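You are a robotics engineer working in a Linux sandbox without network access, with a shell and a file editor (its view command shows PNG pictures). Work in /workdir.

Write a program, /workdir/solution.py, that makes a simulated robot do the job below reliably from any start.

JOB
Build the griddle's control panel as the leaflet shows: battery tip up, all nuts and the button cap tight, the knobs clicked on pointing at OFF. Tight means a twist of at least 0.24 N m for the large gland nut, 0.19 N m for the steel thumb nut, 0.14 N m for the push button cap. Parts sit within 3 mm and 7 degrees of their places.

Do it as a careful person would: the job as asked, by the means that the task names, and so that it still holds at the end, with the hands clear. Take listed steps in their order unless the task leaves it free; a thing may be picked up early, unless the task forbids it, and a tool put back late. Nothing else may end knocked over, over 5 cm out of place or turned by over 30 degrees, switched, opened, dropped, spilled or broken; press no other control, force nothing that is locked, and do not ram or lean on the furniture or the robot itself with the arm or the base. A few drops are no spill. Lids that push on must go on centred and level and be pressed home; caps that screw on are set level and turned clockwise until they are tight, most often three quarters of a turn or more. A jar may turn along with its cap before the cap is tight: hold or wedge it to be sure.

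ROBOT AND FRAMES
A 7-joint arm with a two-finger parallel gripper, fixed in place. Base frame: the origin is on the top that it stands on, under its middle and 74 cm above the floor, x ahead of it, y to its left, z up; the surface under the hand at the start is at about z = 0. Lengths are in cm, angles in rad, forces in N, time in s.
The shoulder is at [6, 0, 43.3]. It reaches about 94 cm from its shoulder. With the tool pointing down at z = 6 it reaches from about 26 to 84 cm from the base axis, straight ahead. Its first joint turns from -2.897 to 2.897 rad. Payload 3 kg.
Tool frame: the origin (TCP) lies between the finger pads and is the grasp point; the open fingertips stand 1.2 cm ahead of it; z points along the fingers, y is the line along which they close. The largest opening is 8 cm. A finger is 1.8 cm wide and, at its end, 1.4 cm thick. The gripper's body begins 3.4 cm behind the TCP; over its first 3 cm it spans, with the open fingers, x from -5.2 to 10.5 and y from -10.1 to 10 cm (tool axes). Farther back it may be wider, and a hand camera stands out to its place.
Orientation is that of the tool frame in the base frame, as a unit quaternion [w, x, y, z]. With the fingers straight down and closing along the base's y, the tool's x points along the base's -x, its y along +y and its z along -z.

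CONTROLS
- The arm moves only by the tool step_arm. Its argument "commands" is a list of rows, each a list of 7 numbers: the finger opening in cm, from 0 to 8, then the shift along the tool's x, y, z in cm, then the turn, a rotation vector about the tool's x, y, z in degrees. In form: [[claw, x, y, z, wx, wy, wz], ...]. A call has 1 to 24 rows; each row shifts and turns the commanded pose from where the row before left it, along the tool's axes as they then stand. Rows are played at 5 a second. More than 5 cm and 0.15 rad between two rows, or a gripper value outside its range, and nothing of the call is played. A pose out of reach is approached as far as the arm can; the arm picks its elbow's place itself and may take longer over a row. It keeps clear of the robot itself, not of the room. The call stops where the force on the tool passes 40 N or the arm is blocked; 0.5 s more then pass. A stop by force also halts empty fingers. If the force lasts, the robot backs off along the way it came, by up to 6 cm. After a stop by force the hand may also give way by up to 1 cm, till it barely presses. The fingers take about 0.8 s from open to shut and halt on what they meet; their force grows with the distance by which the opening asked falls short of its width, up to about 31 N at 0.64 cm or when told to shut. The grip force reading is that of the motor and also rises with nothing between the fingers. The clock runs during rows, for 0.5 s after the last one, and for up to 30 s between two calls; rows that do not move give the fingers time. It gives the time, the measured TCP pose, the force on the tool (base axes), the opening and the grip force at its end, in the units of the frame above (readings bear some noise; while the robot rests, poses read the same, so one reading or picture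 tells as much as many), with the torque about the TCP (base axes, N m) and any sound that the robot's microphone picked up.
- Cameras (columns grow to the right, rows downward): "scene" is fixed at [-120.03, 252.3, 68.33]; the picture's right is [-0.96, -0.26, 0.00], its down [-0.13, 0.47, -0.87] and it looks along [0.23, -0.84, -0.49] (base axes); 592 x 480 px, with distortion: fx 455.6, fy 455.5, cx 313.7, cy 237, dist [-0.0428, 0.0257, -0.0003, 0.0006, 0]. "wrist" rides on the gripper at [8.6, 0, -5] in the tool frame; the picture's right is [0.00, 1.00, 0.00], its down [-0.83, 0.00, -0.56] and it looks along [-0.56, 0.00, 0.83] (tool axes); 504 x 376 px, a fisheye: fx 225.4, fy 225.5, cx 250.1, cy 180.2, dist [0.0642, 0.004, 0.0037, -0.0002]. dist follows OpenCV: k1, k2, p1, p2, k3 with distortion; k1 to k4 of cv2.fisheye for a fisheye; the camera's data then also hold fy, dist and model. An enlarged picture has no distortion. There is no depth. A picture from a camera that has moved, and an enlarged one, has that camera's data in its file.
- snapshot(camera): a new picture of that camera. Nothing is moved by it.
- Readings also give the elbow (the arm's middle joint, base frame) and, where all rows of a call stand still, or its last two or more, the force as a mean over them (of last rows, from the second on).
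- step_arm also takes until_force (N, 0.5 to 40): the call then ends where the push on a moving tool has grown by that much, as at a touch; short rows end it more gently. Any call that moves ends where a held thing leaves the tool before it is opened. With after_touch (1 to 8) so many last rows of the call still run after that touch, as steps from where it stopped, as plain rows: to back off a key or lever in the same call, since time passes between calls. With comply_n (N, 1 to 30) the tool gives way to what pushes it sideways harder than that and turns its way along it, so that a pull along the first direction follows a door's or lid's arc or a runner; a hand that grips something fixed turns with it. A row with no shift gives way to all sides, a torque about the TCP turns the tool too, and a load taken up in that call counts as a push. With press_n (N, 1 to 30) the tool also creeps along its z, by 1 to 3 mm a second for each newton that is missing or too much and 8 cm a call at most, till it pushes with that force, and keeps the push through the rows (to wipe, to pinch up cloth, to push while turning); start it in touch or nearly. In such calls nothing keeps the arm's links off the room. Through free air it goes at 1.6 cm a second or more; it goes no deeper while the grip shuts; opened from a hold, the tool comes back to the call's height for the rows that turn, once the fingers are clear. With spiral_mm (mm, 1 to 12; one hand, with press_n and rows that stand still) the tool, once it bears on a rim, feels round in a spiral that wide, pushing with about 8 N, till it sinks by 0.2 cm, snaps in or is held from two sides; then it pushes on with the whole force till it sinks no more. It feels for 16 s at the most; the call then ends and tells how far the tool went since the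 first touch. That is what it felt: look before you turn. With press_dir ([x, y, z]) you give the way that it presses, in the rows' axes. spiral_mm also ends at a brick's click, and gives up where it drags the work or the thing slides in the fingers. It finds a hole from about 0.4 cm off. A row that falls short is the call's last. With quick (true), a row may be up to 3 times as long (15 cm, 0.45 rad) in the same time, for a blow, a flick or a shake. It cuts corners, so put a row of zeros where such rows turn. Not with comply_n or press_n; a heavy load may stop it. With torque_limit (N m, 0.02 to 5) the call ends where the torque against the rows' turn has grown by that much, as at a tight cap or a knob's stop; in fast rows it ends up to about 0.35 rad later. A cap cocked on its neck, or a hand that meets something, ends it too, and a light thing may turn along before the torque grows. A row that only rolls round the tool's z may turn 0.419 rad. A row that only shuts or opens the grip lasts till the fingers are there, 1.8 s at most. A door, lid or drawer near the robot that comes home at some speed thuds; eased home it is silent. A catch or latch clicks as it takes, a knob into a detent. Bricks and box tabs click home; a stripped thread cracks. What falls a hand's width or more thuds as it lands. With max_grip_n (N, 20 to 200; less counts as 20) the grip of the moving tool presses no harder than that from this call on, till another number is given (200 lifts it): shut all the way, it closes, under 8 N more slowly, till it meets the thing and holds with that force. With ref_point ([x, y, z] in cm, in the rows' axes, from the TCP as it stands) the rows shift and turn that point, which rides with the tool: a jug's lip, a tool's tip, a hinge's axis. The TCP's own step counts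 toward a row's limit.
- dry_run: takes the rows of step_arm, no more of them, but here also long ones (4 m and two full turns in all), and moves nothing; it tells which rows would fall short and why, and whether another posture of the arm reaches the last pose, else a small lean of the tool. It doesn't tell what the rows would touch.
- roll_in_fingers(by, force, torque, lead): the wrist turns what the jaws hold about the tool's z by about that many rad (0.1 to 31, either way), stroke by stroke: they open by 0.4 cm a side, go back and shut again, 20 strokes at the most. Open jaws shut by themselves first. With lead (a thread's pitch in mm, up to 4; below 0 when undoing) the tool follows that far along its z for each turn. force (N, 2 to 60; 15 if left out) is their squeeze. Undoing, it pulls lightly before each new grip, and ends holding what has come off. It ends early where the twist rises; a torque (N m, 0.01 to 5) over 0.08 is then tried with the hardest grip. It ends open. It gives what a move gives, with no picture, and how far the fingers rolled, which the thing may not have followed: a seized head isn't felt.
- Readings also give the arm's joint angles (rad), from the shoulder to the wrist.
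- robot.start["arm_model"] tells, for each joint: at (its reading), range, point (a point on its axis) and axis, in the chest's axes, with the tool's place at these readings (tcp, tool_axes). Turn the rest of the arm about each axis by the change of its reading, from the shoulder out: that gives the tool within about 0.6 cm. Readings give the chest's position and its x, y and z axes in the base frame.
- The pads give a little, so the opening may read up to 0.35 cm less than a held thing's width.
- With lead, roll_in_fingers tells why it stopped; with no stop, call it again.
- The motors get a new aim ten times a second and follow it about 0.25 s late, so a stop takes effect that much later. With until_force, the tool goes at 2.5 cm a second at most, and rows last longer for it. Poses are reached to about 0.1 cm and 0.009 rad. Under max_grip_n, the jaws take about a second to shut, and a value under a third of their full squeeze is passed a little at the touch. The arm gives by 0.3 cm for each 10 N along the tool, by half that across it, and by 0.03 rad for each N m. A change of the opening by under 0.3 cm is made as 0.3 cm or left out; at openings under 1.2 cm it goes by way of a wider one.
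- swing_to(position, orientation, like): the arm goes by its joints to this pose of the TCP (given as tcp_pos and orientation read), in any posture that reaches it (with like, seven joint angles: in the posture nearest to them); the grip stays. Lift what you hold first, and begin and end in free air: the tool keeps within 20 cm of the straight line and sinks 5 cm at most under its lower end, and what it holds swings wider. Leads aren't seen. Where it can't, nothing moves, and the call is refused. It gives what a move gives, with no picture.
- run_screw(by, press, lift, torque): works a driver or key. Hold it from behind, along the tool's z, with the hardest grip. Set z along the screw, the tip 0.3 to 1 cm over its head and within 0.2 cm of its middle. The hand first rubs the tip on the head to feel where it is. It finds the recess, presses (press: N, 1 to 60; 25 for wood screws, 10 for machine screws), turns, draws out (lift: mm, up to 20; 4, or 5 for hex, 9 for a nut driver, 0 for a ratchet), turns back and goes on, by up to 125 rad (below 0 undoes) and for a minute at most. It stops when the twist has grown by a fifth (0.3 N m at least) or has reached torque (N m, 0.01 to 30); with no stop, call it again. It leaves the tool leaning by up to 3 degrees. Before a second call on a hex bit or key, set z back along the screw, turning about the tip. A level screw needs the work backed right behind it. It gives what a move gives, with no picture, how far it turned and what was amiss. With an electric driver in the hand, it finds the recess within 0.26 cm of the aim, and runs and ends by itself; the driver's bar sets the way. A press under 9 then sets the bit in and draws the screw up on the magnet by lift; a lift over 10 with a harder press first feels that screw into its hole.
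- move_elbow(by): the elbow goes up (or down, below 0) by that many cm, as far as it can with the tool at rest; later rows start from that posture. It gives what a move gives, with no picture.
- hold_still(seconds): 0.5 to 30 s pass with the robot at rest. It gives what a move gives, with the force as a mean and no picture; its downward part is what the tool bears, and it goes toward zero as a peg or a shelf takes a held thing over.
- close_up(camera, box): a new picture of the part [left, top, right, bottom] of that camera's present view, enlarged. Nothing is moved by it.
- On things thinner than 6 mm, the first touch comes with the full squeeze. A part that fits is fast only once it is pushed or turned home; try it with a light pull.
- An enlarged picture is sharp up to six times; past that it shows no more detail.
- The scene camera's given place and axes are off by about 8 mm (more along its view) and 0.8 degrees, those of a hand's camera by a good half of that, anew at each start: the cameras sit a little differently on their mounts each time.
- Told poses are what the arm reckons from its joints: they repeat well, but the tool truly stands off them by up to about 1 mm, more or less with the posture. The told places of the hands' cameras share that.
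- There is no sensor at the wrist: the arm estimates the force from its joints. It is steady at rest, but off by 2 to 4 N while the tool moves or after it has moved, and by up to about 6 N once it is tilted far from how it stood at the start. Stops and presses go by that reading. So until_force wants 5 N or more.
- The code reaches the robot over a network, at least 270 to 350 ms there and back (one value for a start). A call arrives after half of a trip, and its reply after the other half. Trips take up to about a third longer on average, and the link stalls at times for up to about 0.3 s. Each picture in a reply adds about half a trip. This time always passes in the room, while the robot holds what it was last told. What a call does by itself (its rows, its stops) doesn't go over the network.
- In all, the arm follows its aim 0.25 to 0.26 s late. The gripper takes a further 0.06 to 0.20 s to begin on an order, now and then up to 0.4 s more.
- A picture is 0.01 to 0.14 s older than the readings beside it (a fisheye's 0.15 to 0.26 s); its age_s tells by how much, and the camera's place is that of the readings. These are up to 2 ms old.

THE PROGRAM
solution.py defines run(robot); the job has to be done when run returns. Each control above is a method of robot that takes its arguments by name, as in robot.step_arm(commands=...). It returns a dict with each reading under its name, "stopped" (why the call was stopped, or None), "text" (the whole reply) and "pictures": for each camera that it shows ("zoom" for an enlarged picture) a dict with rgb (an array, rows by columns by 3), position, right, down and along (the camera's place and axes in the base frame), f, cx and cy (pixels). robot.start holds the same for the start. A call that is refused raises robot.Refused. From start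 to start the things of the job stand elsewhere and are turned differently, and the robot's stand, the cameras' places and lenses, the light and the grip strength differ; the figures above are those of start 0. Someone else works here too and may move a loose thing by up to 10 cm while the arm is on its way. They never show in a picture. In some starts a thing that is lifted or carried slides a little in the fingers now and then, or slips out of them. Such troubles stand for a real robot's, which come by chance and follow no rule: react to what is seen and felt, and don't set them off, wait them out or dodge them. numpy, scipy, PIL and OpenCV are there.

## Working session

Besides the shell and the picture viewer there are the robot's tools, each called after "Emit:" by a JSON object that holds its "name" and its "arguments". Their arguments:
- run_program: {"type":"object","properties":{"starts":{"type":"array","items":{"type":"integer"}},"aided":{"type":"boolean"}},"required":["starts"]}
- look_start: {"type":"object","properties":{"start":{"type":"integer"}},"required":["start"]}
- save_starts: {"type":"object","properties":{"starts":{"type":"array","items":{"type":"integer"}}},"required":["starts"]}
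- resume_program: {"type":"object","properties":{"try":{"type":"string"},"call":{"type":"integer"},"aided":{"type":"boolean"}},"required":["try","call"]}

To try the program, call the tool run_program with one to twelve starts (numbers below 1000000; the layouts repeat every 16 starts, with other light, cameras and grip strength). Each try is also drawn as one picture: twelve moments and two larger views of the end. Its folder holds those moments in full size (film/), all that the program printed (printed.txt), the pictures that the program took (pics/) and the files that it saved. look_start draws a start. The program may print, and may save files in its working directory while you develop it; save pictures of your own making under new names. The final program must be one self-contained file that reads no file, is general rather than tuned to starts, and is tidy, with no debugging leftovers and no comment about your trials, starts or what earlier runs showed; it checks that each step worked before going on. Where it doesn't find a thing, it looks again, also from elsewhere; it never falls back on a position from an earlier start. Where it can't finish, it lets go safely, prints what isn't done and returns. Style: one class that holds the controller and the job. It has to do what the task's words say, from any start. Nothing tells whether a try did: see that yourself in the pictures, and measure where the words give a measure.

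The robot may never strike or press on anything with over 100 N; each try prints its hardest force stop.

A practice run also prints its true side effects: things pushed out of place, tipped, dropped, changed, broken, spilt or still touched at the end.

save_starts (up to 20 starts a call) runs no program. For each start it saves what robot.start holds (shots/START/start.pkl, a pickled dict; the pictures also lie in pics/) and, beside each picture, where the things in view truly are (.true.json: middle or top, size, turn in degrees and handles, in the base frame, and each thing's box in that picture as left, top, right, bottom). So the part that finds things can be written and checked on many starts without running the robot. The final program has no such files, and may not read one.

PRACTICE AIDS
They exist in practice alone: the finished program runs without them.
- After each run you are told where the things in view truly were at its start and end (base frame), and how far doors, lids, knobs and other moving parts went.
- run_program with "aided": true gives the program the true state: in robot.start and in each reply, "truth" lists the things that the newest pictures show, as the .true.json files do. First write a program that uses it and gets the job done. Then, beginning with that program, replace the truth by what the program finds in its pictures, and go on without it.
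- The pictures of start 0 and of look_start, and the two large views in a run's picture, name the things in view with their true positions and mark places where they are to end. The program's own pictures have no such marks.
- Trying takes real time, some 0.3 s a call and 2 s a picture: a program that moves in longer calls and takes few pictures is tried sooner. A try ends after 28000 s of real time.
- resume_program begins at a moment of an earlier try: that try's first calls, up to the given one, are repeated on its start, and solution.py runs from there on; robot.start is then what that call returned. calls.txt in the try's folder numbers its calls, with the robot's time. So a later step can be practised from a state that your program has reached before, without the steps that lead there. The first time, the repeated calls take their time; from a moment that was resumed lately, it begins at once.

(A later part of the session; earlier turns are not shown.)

```bash
cd /workdir; cat src/g_hand.py
```

```text
    # ------------------------------------------------------------------ taking a part

    def lower(self, pos, rot=None, step=0.3, force=7.0):
        """Moves slowly to a pose; tells whether it got there without a touch."""
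        return self.move(pos, rot, step, until_force=force)

    def rise(self):
        """Goes straight up till the hand and its load are over the panel and the loose parts."""
        for _ in range(4):
            heights = np.arange(0.0, 20.0, 0.5)
            rooms = self.air_rooms(self.pos + heights[:, None] * UP, self.rot)[:2].min(0)
            need = heights[np.argmax(rooms > 0.5)]
            if need == 0.0 or self.move(self.pos + need * UP, step=2.5):
                return

    @staticmethod
    def opening_for(part):
        return 2 * part.radius + 1.0

    def approach(self, pos, rot):
        """The poses that lead from free air to just over a pose, and down; empty fingers go in along themselves."""
        over, way = pos + 1.7 * UP, -rot[:, 2] if self.held is None else UP
        back = over + way * max(CLUTTER_TOP + 2.4 - over[2], 2.0) / way[2]
        while back[2] < 25.0 and self.air_room(back, rot) < 0.5:
            back = back + way
        return [(back, rot), (over, rot), (pos, rot)]

    def clear_approaches(self, ends, width, solids):
        """Those of (cost, position, axes) that the hand can get to, as (cost, poses)."""
        pos, rots = (np.array([end[k] for end in ends]) for k in (1, 2))
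        for (cost, *end), room in zip(ends, self.hand_room(pos, rots, width, solids)):
            if room > self.margin:
                poses = self.approach(*end)
                path = np.linspace(poses[1][0], poses[0][0], 5)
                room = min(room, self.hand_room(path, end[1], width, solids).min())
                if self.held is not None:
                    room = min(room, self.clearance(path, end[1], self.load_points(), solids).min())
            if room > self.margin:
                yield cost + 4.0 * max(0.6 - room, 0.0), poses

    @staticmethod
    def upright_holds(thing):
        """Tool poses round a standing part, as (cost, position, axes), in groups from the plainest on."""
        part = thing.part
        turns = np.arange(0, 2 * np.pi, np.pi / (1 if part is FASCIA_PART else 8 if part is KNOB_PART else 12))
        for leans, shifts in FASCIA_GRASPS if part is FASCIA_PART else GRASPS:
            ends = []
            for (rank, grip), lean, shift, turn in product(enumerate(part.grips), leans, shifts, turns):
                yaw = heading(thing.rot[:, 0]) + turn
                rot = tool_down(yaw, lean)
                pos = thing.pos + rot_z(yaw) @ (shift, 0, 0) - 0.6 * rot[:, 2] * FLAT
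                pos = pos + (grip - 1.2 + 1.2 * np.cos(lean) + 0.9 * abs(np.sin(lean))) * UP
                on_corners = abs(np.sin(4 * turn)) if part is KNOB_PART else 0.0
                ends.append((0.7 * rank + 0.3 * abs(shift) + 1.5 * on_corners, pos, rot))
            yield ends

    def odd_holds(self, thing, closings, solids):
        """Tool poses round a part that close along given lines; the less upright they end, the dearer."""
        part, axis, ends = thing.part, thing.rot[:, 2], []
        for closing, lean in product(closings, np.arange(-0.9, 0.61, 0.15)):
            down, endways = unit(closing[2] * closing - UP), abs(axis @ closing) > 0.7
            level = np.c_[np.cross(closing, down), closing, down]
            rot, long = level @ rot_y(-lean), 3.2 if part in SLENDER and not endways else 1.0
            middle = thing.pos + (part.height / 2 if endways else part.waist) * axis
            offsets = grid((0.7, 0.0, 0.0), 0.35) + np.arange(0.0, 1.55, 0.125)[:, None, None] * -UP
            offsets = offsets.reshape(-1, 3)
            costs, offsets = np.abs(offsets).sum(1) + 2.0 * abs(closing[2]), offsets * (long, 1, 1) @ level.T
            band = np.linspace(-0.45, 0.45, 7)[:, None] * (long * axis if not endways else down)
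            band = (band - endways * min(0.35 * part.radius, 0.3) * down - offsets[:, None]) @ rot
            bites = np.sum((np.abs(band[..., 0]) < 0.75) & (np.abs(band[..., 2] - 0.2) < 0.85), axis=1)
            costs, offsets = (costs + 0.15 * (7 - bites))[bites > 2], offsets[bites > 2]
            width = self.span(self.in_hand(thing, middle, rot)) + 0.7
            costs[self.hand_room(middle + offsets, rot, width, solids) < 0.12] = np.inf
            if np.isfinite(costs.min()):
                pos = middle + offsets[costs.argmin()]
                ends.append((6.0 * self.best_release(self.in_hand(thing, pos, rot))[0] + costs.min(), pos, rot))
        return ends

    def holds(self, thing, solids):
        """Groups of tool poses round a part with the opening that they need, from the plainest on."""
        part, axis = thing.part, thing.rot[:, 2]
        for ends in self.upright_holds(thing) if self.stands(thing) else ():
            yield ends, self.opening_for(part)
        if part is not FASCIA_PART:
            level = unit(np.cross(axis, UP) + (1e-6, 0, 0))
            across = turned_by(np.arange(24)[:, None] * np.pi / 12 * axis) @ level
            for low, high in ((0.0, 0.1), (0.1, 0.4)):
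                closings = [way for way in across if low <= abs(way[2]) < high]
                yield self.odd_holds(thing, closings, solids), 2 * part.radius + 0.7
            if abs(axis[2]) < 0.4:
                yield self.odd_holds(thing, (axis, -axis), solids), min(part.height + 0.7, 8.0)

    def grasps(self, thing, step):
        """Ways to take a part, as (cost, poses), in groups with the opening that they need."""
        part, solids = thing.part, self.obstacles(but=thing)
        screens = [solid for solid in solids if solid.centre[2] + solid.half[2] > 3.0]
        for ends, width in self.holds(thing, solids):
            ways = []
            for cost, poses in self.clear_approaches(ends, width, solids) if ends else ():
                eye = self.view_at(*poses[0]).pos
                cost += 3.0 * self.is_hidden(eye, thing.pos + part.height * thing.rot[:, 2], screens)
                if part in KEYED and self.stands(thing):
                    cost += self.placing_cost(step, self.in_hand(thing, *poses[-1]))
                if np.isfinite(cost):
                    ways.append((cost, poses))
            yield ways, width

    @staticmethod
    def span(held):
        """How wide a part is between the fingers."""
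        return held.part.height if abs(held.rot[1, 2]) > 0.7 else 2 * held.part.radius

    @staticmethod
    def in_hand(thing, pos, rot):
        """A thing's pose in the axes of a tool pose."""
        return Loose(thing.part, (thing.pos - pos) @ rot, rot.T @ thing.rot)

    def look_closely(self, thing):
        """Finds a loose part exactly; gives None if it is not there any more."""
        part = thing.part
        if part is FASCIA_PART:
            view = self.zoom(thing.pos + 1.4 * UP, 10.0)
            seen = self.locate(view, FASCIA, thing.pos, thing.rot, (0.8, 0.8, 0), (1, 1, 0, 0, 0, 0.03))
        else:
            view = self.zoom(thing.pos + part.height / 2 * thing.rot[:, 2], max(3.5, 0.6 * part.height))
            reach, slack = ((0.8, 0.8, 0), STANDING) if self.stands(thing) else ((0.1,) * 3, (0.1,) * 3 + (0,) * 3)
            seen = self.locate(view, part.shape, thing.pos, thing.rot, reach, slack)
        self.forget(thing)
        if seen.score < (0.6 * part.least_score if self.stands(thing) else 0.2):
            self.slips.append(thing.pos)
            return None
        self.loose.append(self.as_loose(view, part, seen) if self.stands(thing) else thing)
        return self.loose[-1]

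    def take(self, thing, step):
        """Picks a part up; tells whether the hand holds it."""
        part = thing.part
        for ways, width in self.grasps(thing, step):
            poses = self.go_to_best(ways)
            if poses:
                break
        else:
            if not (part in SLENDER and self.stands(thing)):
                self.drag(thing)
            return False
        seen = self.look_closely(thing)
        if seen is None or np.linalg.norm(seen.pos - thing.pos) > 0.4:
            return False
        back, over, pos = (pos + seen.pos - thing.pos for pos, _ in poses)
        rot = (seen.rot @ thing.rot.T if part is FASCIA_PART else LEVEL) @ poses[0][1]
        self.claw = width
        reached = self.lower(over, rot, 0.5) and self.lower(pos, rot)
        if reached:
            self.set_claw(0.0)
        held = self.in_hand(seen, self.pos, self.rot)
        if reached and self.grips(self.span(held)):
            self.forget(seen)
            self.held, back = held, back + (part.grips[-1] - 1.5) * UP
        elif reached:
            self.set_claw(width)
        if self.held is None and (reached or part in self.tumbled):
            self.forget(seen)
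            self.lose_track(part, seen.pos)
        self.play(self.rows([(over, rot)] * int(self.pos[2] < over[2]) + [(back, rot)], 2.0))
        self.rise()
        return self.held is not None

    def grips(self, span):
        return -0.6 < self.width - span < 0.3

    def ways_out(self, thing, solids):
        """Shifts along the floor that give the hand more room round a part, as (cost, shift)."""
        part, axis = thing.part, thing.rot[:, 2]
        if part is FASCIA_PART:
            yaw, girth, ample = heading(thing.rot[:, 0]), 0.0, 1.0
            shifts, lowest = grid((1.5, 6.0, 0), 0.25) * (2, 1, 0) @ rot_z(yaw).T, 0.6
            core = thing.pos * FLAT + box_points((-15.15, -2.8, 0.8), (15.15, 2.8, 1.4), 0.7) @ rot_z(yaw).T
            hands = [(thing.pos * FLAT + rot_z(yaw) @ (x, 0.0, 1.8), tool_down(yaw + turn))
                     for turn, x in product((0.0, np.pi), (-3.0, 0.0, 3.0))]
        else:
            shifts, girth, ample = grid((8.0, 8.0, 0), 1.0) @ self.panel.rot.T, part.radius, 0.5
            lowest = (thing.pos + self.skin(part) @ thing.rot.T)[:, 2].min()
            core = thing.pos + np.linspace(0.3, part.height - 0.3, 7)[:, None] * axis
            hands = [(thing.pos + part.waist * axis + 0.7 * UP, tool_down(heading(axis) + turn))
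                     for turn in np.arange(0, 2 * np.pi, np.pi / (3 if abs(axis[2]) > 0.9 else 1))]
        walls = [solid for solid in solids if solid.centre[2] + solid.half[2] > lowest + 0.5]
        room = np.max([self.hand_room(pos + shifts, rot, self.opening_for(part), walls) for pos, rot in hands], axis=0)
        gaps = np.array([self.clearance(share * shifts, LEVEL, core, walls) - girth
                         for share in np.linspace(0.2, 1.0, 6)])
        lengths = np.linalg.norm(shifts, axis=1)
        worth = (np.minimum(room, ample) + np.minimum(gaps[-1], 0.6) + 3.0 * np.minimum(gaps.min(0), ample / 2)
                 - 0.025 / ample * lengths)
        return [(8.0 * (worth.max() - worth[k]), shifts[k] + 0.6 * unit(shifts[k]))
                for k in np.argsort(-worth)[:12] if worth[k] > worth[lengths.argmin()]]

    def touches(self, thing):
        """Tool poses with the fingertips in the fascia's valve holes or on top of another part."""
        part = thing.part
        if part is FASCIA_PART:
            points = [(0.0, thing.pos + thing.rot @ (np.mean(VALVES), 0.0, 0.85))]
            hands = [(-5.0 * abs(lean), tool_down(heading(thing.rot[:, 1]) + turn, lean))
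                     for turn, lean in product((0.0, np.pi), (-0.4, 0.4, -0.25, 0.25))]
        else:
            skin = thing.pos + self.skin(part) @ thing.rot.T
            top, beside = skin[skin[:, 2] > skin[:, 2].max() - 0.1].mean(0), 0.9 * rot_z(np.arange(5) * 1.26)[:, 0]
            if part in SLENDER:
                top = thing.pos + part.height / 2 * thing.rot[:, 2] + part.radius * UP
                beside = np.outer((-0.3, -0.15, 0.15, 0.3), part.height * thing.rot[:, 2])
            points = [(0.0, top)] + [(1.0, top + offset) for offset in beside]
            hands = [(4.0 * abs(lean), tool_down(yaw, lean))
                     for yaw, lean in product(np.arange(16) * np.pi / 8, (0.0, -0.3, 0.3, -0.6))]
        ends = []
        for (off, point), (cost, rot) in product(points, hands):
            tips = FINGER_TIP * abs(rot[2, 2]) + 0.9 * abs(rot[2, 0])
            ends.append((off + cost + self.variety * self.dice.random(),
                         point - 0.5 * rot[:, 2] * FLAT + tips * UP, rot))
        return sorted(ends, key=lambda end: end[0])

    def drag(self, thing):
        """Draws a part that the fingers cannot get round to where there is more room."""
        solids, by_holes, options = self.obstacles(but=thing), thing.part is FASCIA_PART, []
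        width, shifts = np.ptp(VALVES) - 1.4 if by_holes else 0.0, self.ways_out(thing, solids)
        for cost, poses in islice(self.clear_approaches(self.touches(thing), width, solids), 30):
            pos, rot = poses[-1]
            for loss, shift in shifts:
                if self.hand_room(np.linspace(pos, pos + shift, 6)[1:], rot, width, solids).min() > 0.15:
                    pushing = by_holes and rot[:, 2] @ shift > 0
                    options.append((cost + loss + 4.0 * pushing, poses + [(pos + shift, rot)]))
                    break
        poses = self.go_to_best(options)
        seen = poses and self.look_closely(thing)
        if not seen or np.linalg.norm(seen.pos - thing.pos) > 0.6:
            return
        back, over, pos, end = (pos + seen.pos - thing.pos for pos, _ in poses)
        rot, self.claw = (seen.rot @ thing.rot.T if by_holes else LEVEL) @ poses[0][1], width
        if self.lower(over, rot, 0.5):
            self.lower(pos - 0.5 * UP, rot, 0.1, 6.0)
            if by_holes:
                self.move(self.pos + 0.15 * UP)
            self.lower(self.pos + end - pos, force=12.0)
        self.play(self.rows([(place + (self.pos - over) * FLAT, rot) for place in (over + 0.3 * UP, back)], 2.0))
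        self.rise()
        if not by_holes:
            self.forget(seen)
            self.lose_track(thing.part, end)

    def best_release(self, held):
        """How a held part is best let go over a flat floor to end upright: cost, foot height and axes."""
        part, (x, _, z) = held.part, held.rot[:, 2]
        rots = tool_down(0.0, wrap(np.arange(-52, 53) * 0.06 - np.arctan2(x, -z)))
        axes = rots @ held.rot
        tilts = np.arccos(np.clip(axes[:, 2, 2], -1, 1))
        touching = np.maximum(-part.height * np.cos(tilts), 0.0) + part.radius * np.sin(tilts)
        hand = (self.hand_points(self.span(held) + 1.0, 3.0) - held.pos) @ rots[:, 2].T
        drop = np.maximum(0.15 - hand.min(0) - touching, 0.0)
        if part in SLENDER:
            cost = np.where(tilts < 0.03, 0.0, 1.0 + np.abs(tilts - np.pi / 2)) + 5.0 * drop
        else:
            cost = tilts + 0.4 * drop + 9.0 * (drop > 0.9)
        cost += 0.05 * (1 + rots[:, 2, 2]) + 0.5 * np.maximum(rots[:, 2, 2] + 0.55, 0.0)
        cost += 9.0 * (rots[:, 2, 2] > -0.2)
        return cost.min(), (touching + drop)[cost.argmin()], axes[cost.argmin()]
< truncated lines 264-267 >
...ot.T]
        for tray in self.trays:
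            spots.append(tray.pos + (grid((6, 9, 0), 3.0) + 0.4 * UP) @ tray.rot.T)
            spots.append(tray.pos + (grid((8, 0, 0), 4.0) + (0, -21, 0)) @ tray.rot.T)
        spots, found = np.vstack(spots), []
        body = (self.load_points() - self.held.pos) @ self.held.rot * FLAT + 1.2 * UP
        turns = np.array([0.0, np.pi]) if part is FASCIA_PART else np.arange(0, 2 * np.pi, np.pi / 4)
        hands = np.array([self.panel.rot @ tool_down(turn, lean) for turn in turns for lean in (0.0, 0.4)])
        for spot in spots[self.clearance(spots, self.panel.rot, body, solids) > 0.7]:
            room = self.hand_room(spot + 2.2 * UP, hands, self.opening_for(part) + 1.0, solids)
            stretch = abs(np.linalg.norm(spot[:2] - SHOULDER[:2]) - 45.0)
            found.append((6.0 * np.mean(room < 0.4) + 0.06 * stretch, spot))
        return sorted(found, key=lambda option: option[0])

    def put_down(self):
        """Sets the held part down on a free spot, as upright as the hand can; tells whether it did."""
        part, solids = self.held.part, self.obstacles()
        (_, height, axes), width = self.best_release(self.held), min(self.span(self.held) + 1.0, 8.0)
        turns = np.arange(0, 2 * np.pi, np.pi / (1 if part is FASCIA_PART else 6))
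        ways = self.panel.rot @ rot_z(turns) @ axes
        spots, poses = self.free_spots(part, solids), None
        while spots and not poses:
            ends = [(cost, *self.tool_for(spot + (height + 0.3) * UP - part.height / 2 * way[:, 2] * FLAT, way))
                    for cost, spot in spots[:8] for way in ways]
            poses = self.go_to_best(list(self.clear_approaches(ends, width, solids)))
            spots = spots[8:]
        if not poses:
            return False
        (back, rot), (over, _), (pos, _) = poses
        self.lower(over, rot, 0.5)
        if not self.lower(pos - 0.5 * UP, rot, 0.1, 6.0):
            self.move(self.pos + 0.15 * UP)
        if axes[2, 2] > 0.999 and part not in self.tumbled or part is FASCIA_PART:
            self.loose.append(Loose(part, self.on_floor(self.foot()), rot_z(heading((rot @ self.held.rot)[:, 0]))))
            self.held = None
        else:
            self.lose_track(part, self.foot())
        self.set_claw(width)
        self.play(self.rows([(over, rot), (back, rot)], 2.0))
        self.rise()
        return True

    # ------------------------------------------------------------------ bringing it to its place

    def foot(self):
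        return self.pos + self.rot @ self.held.pos

    def tool_for(self, foot, axes, held=None):
        """The tool pose that puts a held part at a pose."""
        held = held or self.held
        rot = axes @ held.rot.T
        return foot - rot @ held.pos, rot

    def placings(self, step, held):
        """Ways to bring a held part to its place, as (cost, poses)."""
        part, place, solids = step.part, self.on_panel(step.x), self.obstacles(but_at=step.x)
        high = max(step.mouth + 2.5 + part.radius, self.panel_top + 1.2) * UP
        low = max(step.seat + 0.3, step.mouth - 3.0 if part is BATTERY_PART else 0.0) * UP
        width, options = self.opening_for(part), []
        for turn in (0.0,) if part in KEYED else np.arange(0, 2 * np.pi, np.pi / 12):
            axes = self.panel.rot @ rot_z(turn)
            poses = [self.tool_for(place + z, axes, held) for z in (high, low)]
            room = self.hand_room(*poses[1], width, solids)
            if room < 0.1:
                continue
            cost = 4.0 * max(0.6 - room, 0.0)
            if part is FASCIA_PART:
                for side in (12.0, -12.0, 10.0, -10.0):
                    aside = self.tool_for(place + high + side * axes[:, 1], axes, held)
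                    if self.air_room(*aside) > 0.5:
                        options.append((cost + 12.0 - abs(side), [aside] + poses))
                continue
            cost += 3.0 * self.is_hidden(self.view_at(*poses[0]).pos, place + step.mouth * UP, solids)
            options.append((cost, poses))
            for count in (2, 4) if step.torque else ():
                turned = [self.tool_for(place + step.seat * UP, axes @ rot_z(-0.4 * (k + 1)), held)
                          for k in range(count)]
                if min(self.hand_room(*pose, width, solids) for pose in turned) > 0.3:
                    options.append((cost - 0.3 * count, poses + turned, 0.4 * count))
        return options

    def placing_cost(self, step, held):
        return min([cost + self.posture_for(*way)[0] for cost, *way in self.placings(step, held)],
                   default=np.inf)

    def look_at_held(self):
        """Finds exactly how the part sits in the fingers, also if it has slid or tipped in them."""
        part = self.held.part
        foot, axes = self.foot(), self.rot @ self.held.rot
        if part is FASCIA_PART:
            ahead = np.sign(axes[:, 0] @ self.rot[:, 0]) * axes[:, 0]
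            views = [self.zoom(foot + x * ahead + 1.4 * UP, 3.5) for x in (7.0, -12.0)]
            slack = (0.2, 0.1, 0.2, 0.01, 0.03, 0.02)
        else:
            half = max(2.3 + 0.3 * part.radius, 0.6 * part.height)
            views = [self.zoom(foot + axes[:, 2] * part.height / 2, half)]
            slack = (0.1, 0.1, 0.3, 0.02, 0.02, 0)
        best = None
        for tips, reach in (((0.0,), (0.3, 0.2, 0.4)), (np.arange(-4, 5) * 0.08, (0.8, 0.4, 1.2))):
            for tip in tips:
                turn = turned_by(tip * self.rot[:, 1])
                seen = self.locate(views[0], part.shape, self.pos + turn @ (foot - self.pos), turn @ axes,
                                   reach, slack)
                seen = self.fit(views, part.shape, *seen[:2], slack)
                best = seen if best is None or seen.score > best.score + 0.02 else best
            if best.score > (0.42 if part is FASCIA_PART else 0.52):
                break
        if best.score < 0.33:
            return False
        rot = self.pointer_near(views[0], *best[:2], 15) if part is KNOB_PART else best.rot
        self.held = self.in_hand(Loose(part, best.pos, rot), self.pos, self.rot)
        return True

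    def look_at_place(self, step):
        """Finds exactly where the held part has to go, and moves the panel's frame onto it."""
        x = step.x
        if step.part is FASCIA_PART:
            x = VALVES[1] if self.rot[:, 0] @ self.panel.rot[:, 0] > 0 else IGNITER
        view = self.zoom(self.on_panel(x, min(step.mouth, 8.0) - 1.0), 3.2)
        seen = self.locate(view, self.station(x), self.on_panel(x), LEVEL, (0.8, 0.8, 0), STANDING)
        if seen.score < 0.38:
            return False
        shift = seen.pos - self.on_panel(x)
        self.panel = self.panel._replace(pos=self.panel.pos + shift)
        return step.part not in KEYED or np.linalg.norm(shift) < 0.4

    def line_up(self, step):
        """Brings the held part over its place; gives the axes that it is to have there, or None."""
        for _ in range(4):
            before = self.held
            upright = before.rot[2, 2] < -0.97 and self.grips(2 * step.part.radius)
            poses = upright and self.go_to_best(self.placings(step, before))
            if not poses or not self.look_at_held():
                return None
            if (np.linalg.norm(self.held.pos - before.pos) > 0.5
                    or np.linalg.norm(self.held.rot - before.rot) > 0.15):
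                continue
            if self.look_at_place(step):
                return self.panel.rot if step.part in KEYED else rot_z(heading(poses[0][1] @ before.rot[:, 0]))
            self.variety += 1.0
            if step.part is not FASCIA_PART:
                self.check_panel()
        return None

    # ------------------------------------------------------------------ fitting it

    def insert(self, step, axes):
        """Lowers the held part onto or into its place; tells whether it is caught there."""
        place, self.snapped = self.on_panel(step.x), False
        deepest = step.mouth - 3.0 if step.part is BATTERY_PART else step.seat - 0.3
        if step.part is FASCIA_PART:
            self.move(*self.tool_for(place + self.foot()[2] * UP, axes))
        self.settle(*self.tool_for(place + (step.mouth + 0.5) * UP, axes))
        for attempt in range(3):
            if attempt:
                self.feel_round()
            if self.foot()[2] > step.caught:
                self.lower(self.pos + (deepest - self.foot()[2]) * UP, step=0.25)
            if self.foot()[2] < step.caught:
                return True
        self.rise()
        return False

    def feel_round(self):
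        """Feels for the way in with a part that bears on a rim."""
        self.play([[self.claw, 0, 0, 0, 0, 0, 0]] * 4, press_n=8.0, spiral_mm=3.0,
                  press_dir=(-UP @ self.rot).tolist())

    def let_go(self):
        self.panel_top = max(self.panel_top, self.foot()[2] + self.held.part.height)
        part, self.held = self.held.part, None
        self.set_claw(self.opening_for(part))
        self.rise()

    def roll_rows(self, angle, lead=0.0, pace=0.33):
        """The rows that roll the tool about its own axis, following a thread's lead."""
        count = int(abs(angle) / pace) + 1
        row = (self.claw, 0, 0, lead * angle / (2 * np.pi * count), 0, 0, np.degrees(angle / count))
        return [[float(v) for v in row]] * count

    def start_thread(self, step):
        """Turns the held part onto its thread as far as the hand can."""
        foot, axes = self.foot(), self.rot @ self.held.rot
        solids, poses = self.obstacles(but_at=step.x), []
        for angle in np.arange(0.14, min(3.2, self.limits[6, 1] - self.joints[6] - 0.15), 0.14):
            pose = self.tool_for(foot - (0.08 + PITCH * angle / (2 * np.pi)) * UP, rot_z(-angle) @ axes)
            if self.hand_room(*pose, self.opening_for(step.part), solids) < 0.25:
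                break
            poses.append(pose)
        self.play(self.rows(poses, turn=0.145), torque_limit=0.3)

    def go_to_turn(self, step, longest=4.5):
        """Brings the open hand over a fitted part where it can roll farthest; gives that angle."""
        pos, pitch = self.on_panel(step.x, step.seat + step.part.grips[0]), np.pi / 36
        rots, solids = tool_down(-pitch * np.arange(72)), self.obstacles(but_at=step.x)
        free = np.min([self.hand_room(pos + z * UP, rots, self.opening_for(step.part), solids)
                       for z in (0.0, 2.0, 4.0)], axis=0) > 0.25
        options = []
        for first in np.flatnonzero(free & (~np.roll(free, 1) | (np.arange(72) % 6 == 0))):
            most = np.argmin(np.r_[np.roll(free, -first)[:int(longest / pitch) + 1], False]) - 1
            for count in {most, 3 * most // 4, most // 2} - {0, 1, 2}:
                turns = np.linspace(0, count * pitch, count // 6 + 2)[1:]
                poses = self.approach(pos, rots[first]) + [(pos, rots[first] @ rot_z(t)) for t in turns]
                options.append((2.0 * longest / turns[-1], poses, turns[-1] + 0.2))
        poses = self.go_to_best(options)
        if poses is None:
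            raise Failure(f"the hand has no room to turn the {step.part.name}")
        return heading((poses[0][1].T @ poses[-1][1])[:, 0]) % (2 * np.pi)

    def resists(self, step, angle):
        """Turns the gripped part on in small steps; tells whether it is tight.

        A tight part stays behind, so that its corners push the fingers apart.
        """
        widths, twists = [self.width], [0.0]
        for _ in range(int(min(angle, 1.2) / 0.09)):
            self.play(self.roll_rows(0.09))
            widths.append(self.width)
            twists.append(self.torque[2])
            if self.width - min(widths) > 0.06 and np.ptp(twists) > step.torque + 0.06:
                return True
            if len(widths) > 4 and np.ptp(widths) < 0.015:
                break
        return False

    def tighten(self, step):
        """Screws a part down stroke by stroke; tells whether it got tight."""
        part, stroke = step.part, self.go_to_turn(step)
        seen = self.look_at_fitted(step)
        if seen is None:
            return False
        rot, turned, stiff, tight = tool_down(heading(-self.rot[:, 0])), 0.0, False, False
        expected = 65.0 * max(seen.pos[2] - step.seat, 0.0)
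        self.claw = self.opening_for(part)
        if not self.lower(seen.pos + part.grips[0] * UP, rot, 0.5):
            self.rise()
            return False
        while not tight and turned < 1.2 * expected + 16.0:
            height = max(seen.pos[2] - PITCH * turned / (2 * np.pi), step.seat + 0.05) + part.grips[0]
            rows = self.rows([(seen.pos * FLAT + height * UP, rot)]) + [[0.0] * 7]
            self.claw = 0.0
            if stiff:
                self.play(rows)
                stiff, tight = False, self.grips(2 * part.radius) and self.resists(step, stroke)
            else:
                free = self.play(rows + self.roll_rows(stroke, PITCH), torque_limit=0.27)
                stiff = not free or turned + stroke > expected
            if not self.grips(2 * part.radius):
                turned = np.inf
            got = (heading((rot.T @ self.rot)[:, 0]) + 0.5) % (2 * np.pi) - 0.5
            turned += max(got, 0.3)
            self.claw = self.opening_for(part)
            self.play([[self.claw, 0, 0, 0, 0, 0, 0]] + ([] if tight else self.roll_rows(-got, pace=0.41)))
        self.rise()
        return tight

    def click(self, step, seen, force):
        """Presses a knob home with the shut fingers; tells whether it clicked."""
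        self.go_to_turn(step, 0.6)
        self.set_claw(0.0)
        touch = seen.pos + (step.part.height + FINGER_TIP) * UP
        self.settle(touch + 0.4 * UP, tool_down(heading(-self.rot[:, 0])))
        self.lower(touch - 1.25 * UP, step=0.07, force=force)
        self.move(touch + 3.0 * UP, step=2.0)
        self.set_claw(self.opening_for(step.part))
        return self.snapped

    def look_at_fitted(self, step):
        """How the camera shows a part that is on its place, however high; None if it does not."""
        place = self.on_panel(step.x, step.seat)
        if step.part is FASCIA_PART:
            view = self.zoom(place + 1.4 * UP, 10.0)
            seen = self.locate(view, FASCIA, place, self.panel.rot, (0.2, 0.2, 0.6),
                               (0.2, 0.2, 0.3, 0, 0.02, 0.01))
        else:
            view = self.zoom(place + (step.part.height - 0.8) * UP, 3.5)
            station = self.station(step.x)
            shape = Shape(placed(step.part.shape, 0.0, 0.0, step.seat), (), station.floor, station.turned)
            seen = self.locate(view, shape, self.on_panel(step.x, 0.4), LEVEL, (0.0, 0.0, 0.9),
                               (0.1, 0.1, 0.3, 0, 0, 0))
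            seen = seen._replace(pos=seen.pos + step.seat * UP)
        return self.as_loose(view, step.part, seen) if seen.score > 0.33 else None
```

```bash
cd /workdir; cat src/h_job.py src/a_steps.py src/z_run.py
```

```text
    def inspect(self, step):
        """Looks for a part on its place, from other sides if need be."""
        seen = self.look_at_fitted(step)
        for aside in VIEWPOINTS[1:]:
            if seen is None:
                self.check_panel()
                self.go_look(self.on_panel(step.x, step.seat + 2.0), 16.0, aside)
                seen = self.look_at_fitted(step)
        return seen

    def finish(self, step):
        """Makes a part that has been let go on its place fast; tells whether it is home.

        A part that sits badly is taken up again.
        """
        part = step.part
        fast = self.snapped if part is KNOB_PART else not step.torque
        for attempt in range(5):
            seen = self.inspect(step)
            if seen is None:
                self.lose_track(part, self.on_panel(step.x))
                return False
            high = seen.pos[2] - step.seat
            askew = abs(heading(seen.rot[:, 0] @ self.panel.rot)) if part in KEYED else 0.0
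            if fast and high < (0.5 if part is BUSH_PART else 0.25) and askew < 0.115:
                return True
            if step.torque:
                fast = self.tighten(step)
            elif part is KNOB_PART and (self.snapped or high < 0.6 and askew < 0.06 + 0.015 * attempt):
                fast = self.click(step, seen, 24.0 + 3.0 * attempt) or attempt > 1
            else:
                self.loose.append(seen)
                if self.take(seen, step):
                    return False
                self.loose = [thing for thing in self.loose if np.linalg.norm(thing.pos - seen.pos) > 1.5]
        raise Failure(f"the {part.name} does not go home")

    # ------------------------------------------------------------------ the job

    def prepare(self):
        """Finds the work, calibrates the camera on it and finds it again, more exactly."""
        for calibrated in (False, True):
            views = []
            for turn in (0.0, 0.4, -0.3):
                views += self.look_round(turn)
                if self.survey(views) and self.check_panel() and (calibrated or self.calibrate()):
                    break
            else:
                raise Failure("the manifold, the leaflet and the trays were not all found")

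    def try_step(self, step, attempt):
        """One go at a step, from wherever the last one ended; tells whether it is done."""
        if self.held is None:
            if step.part is FASCIA_PART:
                self.check_panel()
            known = self.find(step.part)
            if not self.take(known[attempt % len(known)], step):
                return False
        axes = self.line_up(step)
        if axes is None:
            self.put_down()
        if axes is None or not self.insert(step, axes):
            return False
        if step.torque:
            self.start_thread(step)
        self.let_go()
        return self.finish(step)

    def do_step(self, step):
        for attempt in range(20):
            self.variety, self.margin = 0.6 * min(attempt, 4), 0.3 if attempt % 3 == 2 else 0.05
            try:
                if self.try_step(step, attempt):
                    return
            except Slip:
                self.rise()
                self.set_claw(self.opening_for(step.part))
                if np.linalg.norm((self.pos - self.on_panel(step.x))[:2]) < 4.0 and self.finish(step):
                    return
        raise Failure(f"the {step.part.name} could not be fitted")

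    def stand_clear(self):
        """Sets down what the hand still holds and takes the hand away from the work."""
        try:
            self.rise()
            if self.held is not None and not self.put_down():
                self.lower(self.pos * FLAT, step=0.4)
                self.let_go()
        except Slip:
            self.rise()
        self.claw = 8.0
        if self.panel is None or not self.check_panel():
            self.move(self.pos + 5.0 * UP)

    def build(self):
        try:
            self.prepare()
            for step in STEPS:
                self.do_step(step)
                self.done.append(step)
        except (Failure, Slip, self.robot.Refused) as trouble:
            print(f"Stopped: {trouble}.")
        self.stand_clear()
        left = [step.part.name for step in STEPS[len(self.done):]]
        print("Not done: " + ", ".join(left) + "." if left else "The control panel is built.")

# A tint is a range that brightness, redness or blueness keeps to at a (radius, height) on a
# part. They are logarithms, taken against the trays' cardboard.
Tint = namedtuple("Tint", "radius height channel low high")
BRIGHT, RED, BLUE = range(3)

# A part has a radius where it is held, and heights of the TCP over its foot to hold it at. Its
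# tints show where it stands upright, its hues however it lies. Fallen, it is held at its waist.
Part = namedtuple("Part", "name shape radius height grips waist least_score tints hues")
SPINDLE_PART = Part("valve spindle", SPINDLE, 0.5, 7.4, (6.4,), 4.9, 0.35,
                    (Tint(0.2, 5.5, BLUE, -9, -0.2),),
                    (Tint(0.3, 1.0, BLUE, -9, 0.0), Tint(0.3, 6.0, BLUE, -9, 0.0)))
BUSH_PART = Part("seal bush", BUSH, 0.78, 1.6, (2.2, 2.45), 0.9, 0.5,
                 (Tint(0.66, 1.6, BRIGHT, 0.1, 9), Tint(0.66, 1.6, BLUE, 0.17, 9)),
                 (Tint(0.6, 0.8, BRIGHT, -0.6, 9), Tint(0.6, 0.8, BLUE, 0.1, 9)))
GLAND_PART = Part("gland nut", GLAND_NUT, 1.68, 1.8, (2.25, 2.6), 0.9, 0.68,
                  (Tint(1.1, 1.8, BLUE, -9, 0.18), Tint(0.2, 1.8, BRIGHT, -9, -0.3)),
                  (Tint(1.3, 0.9, BLUE, -9, 0.1),))
BATTERY_PART = Part("battery", BATTERY, 0.71, 5.05, (4.6,), 3.6, 0.33,
                    (Tint(0.7, 2.4, RED, 0.25, 9),),
                    (Tint(0.4, 0.6, RED, 0.25, 9), Tint(0.4, 4.5, RED, -9, 0.1)))
THUMB_PART = Part("thumb nut", THUMB_NUT, 1.17, 1.5, (1.6, 2.3), 1.05, 0.72,
                  (Tint(0.75, 1.5, BLUE, 0.15, 9),), (Tint(0.9, 1.05, BLUE, 0.05, 9),))
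CAP_PART = Part("button cap", CAP, 1.58, 2.4, (1.8, 2.3), 0.9, 0.58,
                (Tint(0.5, 2.4, RED, 0.4, 9), Tint(1.25, 1.9, BLUE, 0.1, 9)),
                (Tint(1.3, 0.9, BRIGHT, -9, -0.2),))
BEZEL_PART = Part("bezel", BEZEL, 2.16, 1.5, (2.0, 2.3), 1.1, 0.55,
                  (Tint(1.4, 1.5, BLUE, 0.1, 9),), (Tint(1.6, 1.1, BLUE, -0.15, 9),))
KNOB_PART = Part("knob", KNOB, 1.79, 2.8, (1.7, 2.3), 0.8, 0.45,
                 (Tint(1.3, 1.65, BRIGHT, -9, -0.2), Tint(1.3, 1.65, BLUE, 0.1, 9),
                  Tint(0.7, 2.4, RED, -9, 0.35)),
                 (Tint(1.4, 0.8, BRIGHT, -9, -0.2), Tint(0.4, 2.2, BRIGHT, -9, -0.2)))
FASCIA_PART = Part("fascia", FASCIA, 2.8, 1.4, (1.45, 1.7, 1.95), 0.7, 0.5, (), ())
TRAY_PARTS = ((GLAND_PART, BUSH_PART, SPINDLE_PART, BATTERY_PART),
              (CAP_PART, BEZEL_PART, THUMB_PART, KNOB_PART))
KEYED = (FASCIA_PART, KNOB_PART)
SLENDER = (SPINDLE_PART, BATTERY_PART)

# Groups of (leans, shifts off the part's middle) for the hand, the plainest first.
GRASPS = (((0.0,), (0.0,)), ((0.0,), (-0.25, 0.25)), ((-0.17, 0.17), (0.0,)),
          ((-0.35, 0.35), (0.0,)), ((-0.55, -0.75), (0.0,)))
FASCIA_GRASPS = (((0.0,), (0.0, -1.5, 1.5, -3.0, 3.0)),)
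VIEWPOINTS = ((0.0, 0.0, 0.0), (9.0, 4.0, 0.0), (-4.0, -9.0, 0.0), (-7.0, 7.0, 0.0))

# A step puts a part on the manifold at x. Its foot meets the panel at the height mouth, cannot
# fall off any more under the height caught, and is home at the height seat. A part with a
# torque is screwed there.
Step = namedtuple("Step", "part x mouth caught seat torque", defaults=(0.0,))
FASCIA_TOP = 6.68
PITCH = 0.14
STEPS = (
    *(Step(SPINDLE_PART, x, VALVE_TOP, 3.0, 1.8) for x in VALVES),
    *(Step(BUSH_PART, x, 9.2, 5.0, 3.8) for x in VALVES),
    *(Step(GLAND_PART, x, 7.7, 4.85, 4.0, 0.24) for x in VALVES),
    Step(BATTERY_PART, IGNITER, 7.6, 5.5, 3.2),
    Step(FASCIA_PART, 0.0, 8.0, 5.7, FASCIA_TOP - 1.4),
    *(Step(THUMB_PART, x, 8.0, 7.7, 6.7, 0.19) for x in POSTS),
    Step(CAP_PART, IGNITER, 8.0, 7.47, 6.9, 0.14),
    *(Step(BEZEL_PART, x, 9.2, 7.0, 6.17) for x in VALVES),
    *(Step(KNOB_PART, x, 9.2, 8.6, 7.95) for x in VALVES),
)

Loose = namedtuple("Loose", "part pos rot")


class Failure(Exception):
    """A step cannot be finished."""


class Slip(Exception):
    """The held part has left the fingers."""


def run(robot):
    PanelBuilder(robot).build()
```

```bash
cd /workdir; sed -n 260,272p src/g_hand.py; cat src/b_class.py src/c_motion.py
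```

```text
            cost = tilts + 0.4 * drop + 9.0 * (drop > 0.9)
        cost += 0.05 * (1 + rots[:, 2, 2]) + 0.5 * np.maximum(rots[:, 2, 2] + 0.55, 0.0)
        cost += 9.0 * (rots[:, 2, 2] > -0.2)
        return cost.min(), (touching + drop)[cost.argmin()], axes[cost.argmin()]

    def free_spots(self, part, solids):
        """Places on the table and in the trays for a part, as (cost, place), the roomiest first."""
        spots = [self.on_panel(0.0) + (grid((9, 3, 0), 1.5) + (0, 12, 0)) @ self.panel.rot.T]
        for tray in self.trays:
            spots.append(tray.pos + (grid((6, 9, 0), 3.0) + 0.4 * UP) @ tray.rot.T)
            spots.append(tray.pos + (grid((8, 0, 0), 4.0) + (0, -21, 0)) @ tray.rot.T)
        spots, found = np.vstack(spots), []
        body = (self.load_points() - self.held.pos) @ self.held.rot * FLAT + 1.2 * UP


class PanelBuilder:
    """The arm's controller and the job."""

    def __init__(self, robot):
        self.robot = robot
        self.limits = np.array(robot.start["arm_model"]["range"], float)
        self.mount_error, self.joint_error = np.zeros(6), np.zeros(7)
        self.claw, self.held, self.snapped = 8.0, None, False
        self.note(robot.start)
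        self.lens, self.cardboard = self.told_view(robot.start["pictures"]["wrist"]), np.zeros(3)
        self.panel = self.leaflet = self.wall = None
        self.trays, self.loose, self.done = [], [], []
        self.slips, self.tumbled = [], []
        self.panel_top = 8.0
        self.dice, self.variety, self.margin = np.random.default_rng(0), 0.0, 0.05
    # ------------------------------------------------------------------ kinematics

    @staticmethod
    def forward(q):
        """TCP, tool axes, elbow and wrist for joint angles (last axis)."""
        upper = rot_z(q[..., 0]) @ rot_y(q[..., 1]) @ rot_z(q[..., 2])
        fore = upper @ rot_y(q[..., 3])
        hand = fore @ rot_z(q[..., 4]) @ rot_y(q[..., 5])
        elbow = SHOULDER + upper @ UPPER_ARM
        wrist = elbow + fore @ FOREARM
        return wrist + hand @ WRIST_TO_TCP, hand @ rot_z(q[..., 6]), elbow, wrist

    def postures(self, pos, rot):
        """The joint angles that reach a pose with elbow up and wrist clear, sampled along the last joint."""
        q7 = np.linspace(*self.limits[6], 200)
        wrist = pos - rot @ rot_z(-q7) @ WRIST_TO_TCP
        q7 = q7[np.all([distance_to(solid, wrist) > 7.0 for solid in [CLUTTER, *self.leaflet_solids(0.0)]], axis=0)]
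        hand = rot @ rot_z(-q7)
        reach = pos - hand @ WRIST_TO_TCP - SHOULDER
        a, b = np.linalg.norm(UPPER_ARM), np.linalg.norm(FOREARM)
        kink = np.arctan2(UPPER_ARM[0], UPPER_ARM[2]) - np.arctan2(FOREARM[0], FOREARM[2])
        local = np.einsum("nji,nj->ni", hand, reach)
        with np.errstate(invalid="ignore"):
            q4 = np.arccos(((reach ** 2).sum(1) - a * a - b * b) / (2 * a * b)) + kink
            bent = rot_y(-q4) @ UPPER_ARM + FOREARM
            roll = np.arcsin(-local[:, 1] / bent[:, 0])
        found = []
        for q5 in (roll, wrap(np.pi - roll)):
            q6 = wrap(np.arctan2(bent[:, 0] * np.cos(q5), bent[:, 2])
                      - np.arctan2(local[:, 0], local[:, 2]))
            upper = hand @ rot_y(-q6) @ rot_z(-q5) @ rot_y(-q4)
            for s in (1, -1):
                found.append(np.c_[np.arctan2(s * upper[:, 1, 2], s * upper[:, 0, 2]),
                                   s * np.arccos(np.clip(upper[:, 2, 2], -1, 1)),
                                   np.arctan2(s * upper[:, 2, 1], -s * upper[:, 2, 0]),
                                   q4, q5, q6, q7])
        q = np.vstack(found)
        return q[(self.joint_room(q) > 0) & (np.abs(q[:, 2]) < 1.5)]

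    def joint_room(self, q):
        return np.minimum(q - self.limits[:, 0], self.limits[:, 1] - q).min(-1)

    def bearing_of(self, q):
        """Numbers that tell postures apart, also where the first and third joint are in line."""
        return np.c_[self.forward(q)[2] / 20.0, q[:, :1] + q[:, 2:3], q[:, 3:], 0.3 * q[:, :1]]

    def posture_for(self, poses, roll=0.0):
        """The cost and joint angles of the best posture to begin a run of poses in.

        The last joint is to have room for a roll.
        """
        first = self.postures(*poses[0])
        first = first[first[:, 6] + roll < self.limits[6, 1]]
        q, room, strain = first, self.joint_room(first), 0.0
        for pose in poses[1:]:
            options = self.postures(*pose)
            if not len(options) or not len(first):
                return np.inf, None
            gaps = np.linalg.norm(self.bearing_of(q)[:, None] - self.bearing_of(options), axis=2)
            q, strain = options[gaps.argmin(1)], np.maximum(strain, gaps.min(1))
            room = np.minimum(room, self.joint_room(q))
        if not len(first):
            return np.inf, None
        cost = (6.0 * np.maximum(0.3 - room, 0) + 0.4 * np.abs(first[:, 2])
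                + 2.0 * np.maximum(strain - 0.5, 0) + 0.2 * np.abs(first[:, 4])
                + 0.12 * np.linalg.norm(first - self.joints, axis=1))
        cost[(room < 0.04) | (strain > 1.2)] = np.inf
        return cost.min(), first[cost.argmin()]

    # ------------------------------------------------------------------ clearance

    @staticmethod
    def hand_boxes(width):
        """The pads, fingers, body and camera of the hand as boxes in tool axes."""
        h = width / 2
        return np.array([
            ((-0.9, h, -0.7), (0.9, h + 1.5, FINGER_TIP)),
            ((-0.9, -h - 1.5, -0.7), (0.9, -h, FINGER_TIP)),
            ((-1.05, h + 0.8, -3.4), (1.05, h + 2.7, -0.7)),
            ((-1.05, -h - 2.7, -3.4), (1.05, -h - 0.8, -0.7)),
            ((-2.0, -10.3, -6.5), (2.0, 10.3, -3.4)), ((-3.0, -10.3, -11.0), (3.0, 10.3, -6.5)),
            ((-5.2, -1.6, -8.1), (-3.0, 1.6, -4.5)), ((7.6, -1.2, -8.3), (10.9, 1.2, -5.0)),
            ((3.0, -0.5, -9.8), (7.6, 0.5, -7.0))])

    def hand_points(self, width, step):
        """Points on the hand and the wrist, in tool axes."""
        turn = np.arange(0, 2 * np.pi, step / 4.5)
        wrist = [rot_z(turn) @ (4.5, 0.0, z) for z in (-11.0, -15.0, -21.0, -27.0)]
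        return np.vstack([box_points(low, high, step) for low, high in self.hand_boxes(width)] + wrist)

    @staticmethod
    def clearance(pos, rot, points, solids):
        """The least distance between tool-fixed points and solids, for one pose or many."""
        world = np.asarray(pos)[..., None, :] + points @ np.swapaxes(rot, -1, -2)
        flat = world.reshape(-1, 3)
        middle = (flat.min(0) + flat.max(0)) / 2
        spread = np.linalg.norm(flat.max(0) - middle)
        least = np.full(world.shape[:-2], 3.0)
        for solid in solids:
            if distance_to(solid, middle) < spread + 3.0:
                least = np.minimum(least, distance_to(solid, world).min(-1))
        return least

    def air_rooms(self, pos, rot):
        """How far the hand and its load keep from what is on the table, panel, stand and leaflet."""
        points = np.vstack([self.hand_points(self.width, 2.0), self.load_points()])
        panel = [block(self.panel, (-16.0, -3.5, 0), (16.0, 3.5, self.panel_top + 0.5))] if self.panel else []
        return np.array([self.clearance(pos, rot, points, solids)
                         for solids in ([CLUTTER], panel, STAND, self.leaflet_solids(2.2))])

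    def air_room(self, pos, rot):
        return self.air_rooms(pos, rot).min(0)

    def joint_path(self, start, end):
        count = int(np.abs(end - start).max() / 0.06) + 3
        return start + np.linspace(0, 1, count)[:, None] * (end - start)

    def path_is_clear(self, start, end, margins):
        pos, rot, elbow, wrist = self.forward(self.joint_path(start, end))
        if pos[:, 2].min() < min(CLUTTER_TOP + FINGER_TIP, pos[0, 2] - 0.1, pos[-1, 2] - 0.1):
            return False
        if rot[:, 2, 2].max() > max(-0.9, rot[0, 2, 2], rot[-1, 2, 2]) + 0.2:
            return False
        arm = np.vstack([wrist, (2 * wrist + elbow) / 3])
        return (np.all(self.air_rooms(pos, rot).min(1) > margins)
                and all(distance_to(s, arm).min() > 9.0 for s in self.leaflet_solids(0.0)))

    def routes(self, goal):
        """Clear ways to a posture as lists of postures, straight or by way of higher poses."""
        start = self.joints
        at_ends = self.air_rooms(*self.forward(np.array([start, goal]))[:2]).min(1)
        margins = np.minimum((0.3, 0.3, 0.8, 0.8), at_ends - 0.05)
        if self.path_is_clear(start, goal, margins):
            yield [goal]
        for rise in (3.0, 7.0, 13.0, 20.0):
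            for shares in ((0.5,), (0.33, 0.67), (0.0, 0.25, 0.5, 0.75, 1.0)):
                for out in (0.0, -6.0, 6.0):
                    way = [self.raised(start, goal, s, rise, out) for s in shares] + [goal]
                    if all(self.path_is_clear(a, b, margins) for a, b in zip([start] + way, way)):
                        yield way

    def raised(self, start, goal, share, rise, out):
        """A posture part of the way from start to goal, with the TCP moved up and outwards."""
        q = start + share * (goal - start)
        ends, here = self.forward(np.array([start, goal]))[0], self.forward(q)[0]
        aim = here + out * unit((here - SHOULDER) * (1, 1, 0))
        aim[2] = (1 - share) * ends[0, 2] + share * ends[1, 2] + rise
        for _ in range(6):
            pos = self.forward(q + np.vstack([np.zeros(7), 1e-4 * np.eye(7)]))[0]
            slope = (pos[1:] - pos[0]).T / 1e-4
            q = q + slope.T @ np.linalg.solve(slope @ slope.T + 20.0 * np.eye(3), aim - pos[0])
            q = np.clip(q, self.limits[:, 0] + 0.05, self.limits[:, 1] - 0.05)
        return q

    # ------------------------------------------------------------------ motion

    def corrected(self, joints, pos, rot):
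        """Readings of the joints and the tool's pose, by what calibration found out."""
        places, axes, _, _ = self.forward(np.array([joints, joints + self.joint_error]))
        return joints + self.joint_error, pos + places[1] - places[0], axes[1] @ axes[0].T @ rot

    def note(self, reply):
        """Takes over the readings of a reply, and notices when the held part is gone."""
        w, x, y, z = reply["orientation"]
        self.readings = (np.array(reply["joint angles"], float), np.array(reply["tcp_pos"], float),
                         Rotation.from_quat([x, y, z, w]).as_matrix())
        self.joints, self.pos, self.rot = self.corrected(*self.readings)
        self.width = float(reply["width"])
        self.force = np.array(reply["contact_force"], float)
        self.torque = np.array(reply["wrist_torque"], float)
        self.reply = reply
        self.snapped |= "snap" in str(reply.get("heard"))
        if self.held is not None and self.width < SHUT:
            self.lose_track(self.held.part, self.pos)
            raise Slip
        return reply

    def rows(self, poses, step=4.0, turn=0.13):
        """The rows that lead in straight lines through the poses."""
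        rows, (pos, rot) = [], (self.pos, self.rot)
        for goal, goal_rot in poses:
            spin = Rotation.from_matrix(rot.T @ goal_rot).as_rotvec()
            count = int(max(1, np.ceil(np.linalg.norm(goal - pos) / step),
                            np.ceil(np.linalg.norm(spin) / turn)))
            for _ in range(count):
                shift = rot.T @ (goal - pos) / count
                rows.append([float(v) for v in (self.claw, *shift, *np.degrees(spin / count))])
                rot = rot @ Rotation.from_rotvec(spin / count).as_matrix()
            pos, rot = goal, goal_rot
        return rows

    def play(self, rows, **options):
        """Plays rows; tells whether they ran to their end."""
        for i in range(0, len(rows), 24):
            if self.note(self.robot.step_arm(commands=rows[i:i + 24], **options))["stopped"]:
                return False
        return True

    def move(self, pos, rot=None, step=4.0, **options):
        return self.play(self.rows([(pos, self.rot if rot is None else rot)], step), **options)

    def settle(self, pos, rot):
        """Goes to a pose and corrects what the motors leave over."""
        self.move(pos, rot)
        if np.linalg.norm(self.pos - pos) > 0.09:
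            self.move(pos, rot)

    def set_claw(self, width, **options):
        self.claw = float(np.clip(width, 0.0, 8.0))
        self.play([[self.claw, 0, 0, 0, 0, 0, 0]], **options)

    def can_reach(self, poses):
        reply = self.robot.dry_run(commands=self.rows(poses, step=60.0, turn=3.0))
        return not reply.get("would fall short")

    def swing(self, goal, depth=0):
        """Goes by the joints to a posture, in halves where the way bows out."""
        pos = self.forward(self.joint_path(self.joints, goal))[0]
        bow = np.linalg.norm(np.cross(pos - pos[0], unit(pos[-1] - pos[0])), axis=1).max()
        if bow < 12.0 and pos[:, 2].min() > min(pos[0, 2], pos[-1, 2]) - 4.0:
            told = goal - self.joint_error
            place, axes, _, _ = self.forward(told)
            x, y, z, w = Rotation.from_matrix(axes).as_quat().tolist()
            try:
                self.note(self.robot.swing_to(position=place.tolist(), orientation=[w, x, y, z],
                                              like=told.tolist()))
                return np.linalg.norm(self.pos - pos[-1]) < 1.0
            except self.robot.Refused:
                depth += 1
        return (depth < 4 and self.swing((self.joints + goal) / 2, depth + 1)
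                and self.swing(goal, depth + 1))

    def travel(self, goal):
        """Goes through free air to a posture; tells whether it got there."""
        for attempt in range(3):
            ways = self.routes(goal)
            for _ in range(attempt):
                next(ways, None)
            way = next(ways, None)
            if way is None:
                break
            if all(self.swing(q) for q in way):
                return True
        return False

    def go_to_best(self, options):
        """Goes to the first pose of the best of (cost, poses[, roll]) that the arm can follow.

        Gives that option's poses, or None. After mishaps, chance has a say in what is best.
        """
        options = [(cost + self.variety * self.dice.random(), *rest) for cost, *rest in options]
        ranked = []
        for cost, poses, *roll in sorted(options, key=lambda option: option[0]):
            if len(ranked) >= 4 and cost > sorted(r[0] for r in ranked)[3]:
                break
            extra, q = self.posture_for(poses, *roll)
            if np.isfinite(extra):
                ranked.append((cost + extra, q, poses))
        for _, q, poses in sorted(ranked, key=lambda option: option[0])[:6]:
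            if self.travel(q) and (len(poses) == 1 or self.can_reach(poses[1:] + [(poses[0][0], poses[-1][1])])):
                return poses
        return None
```

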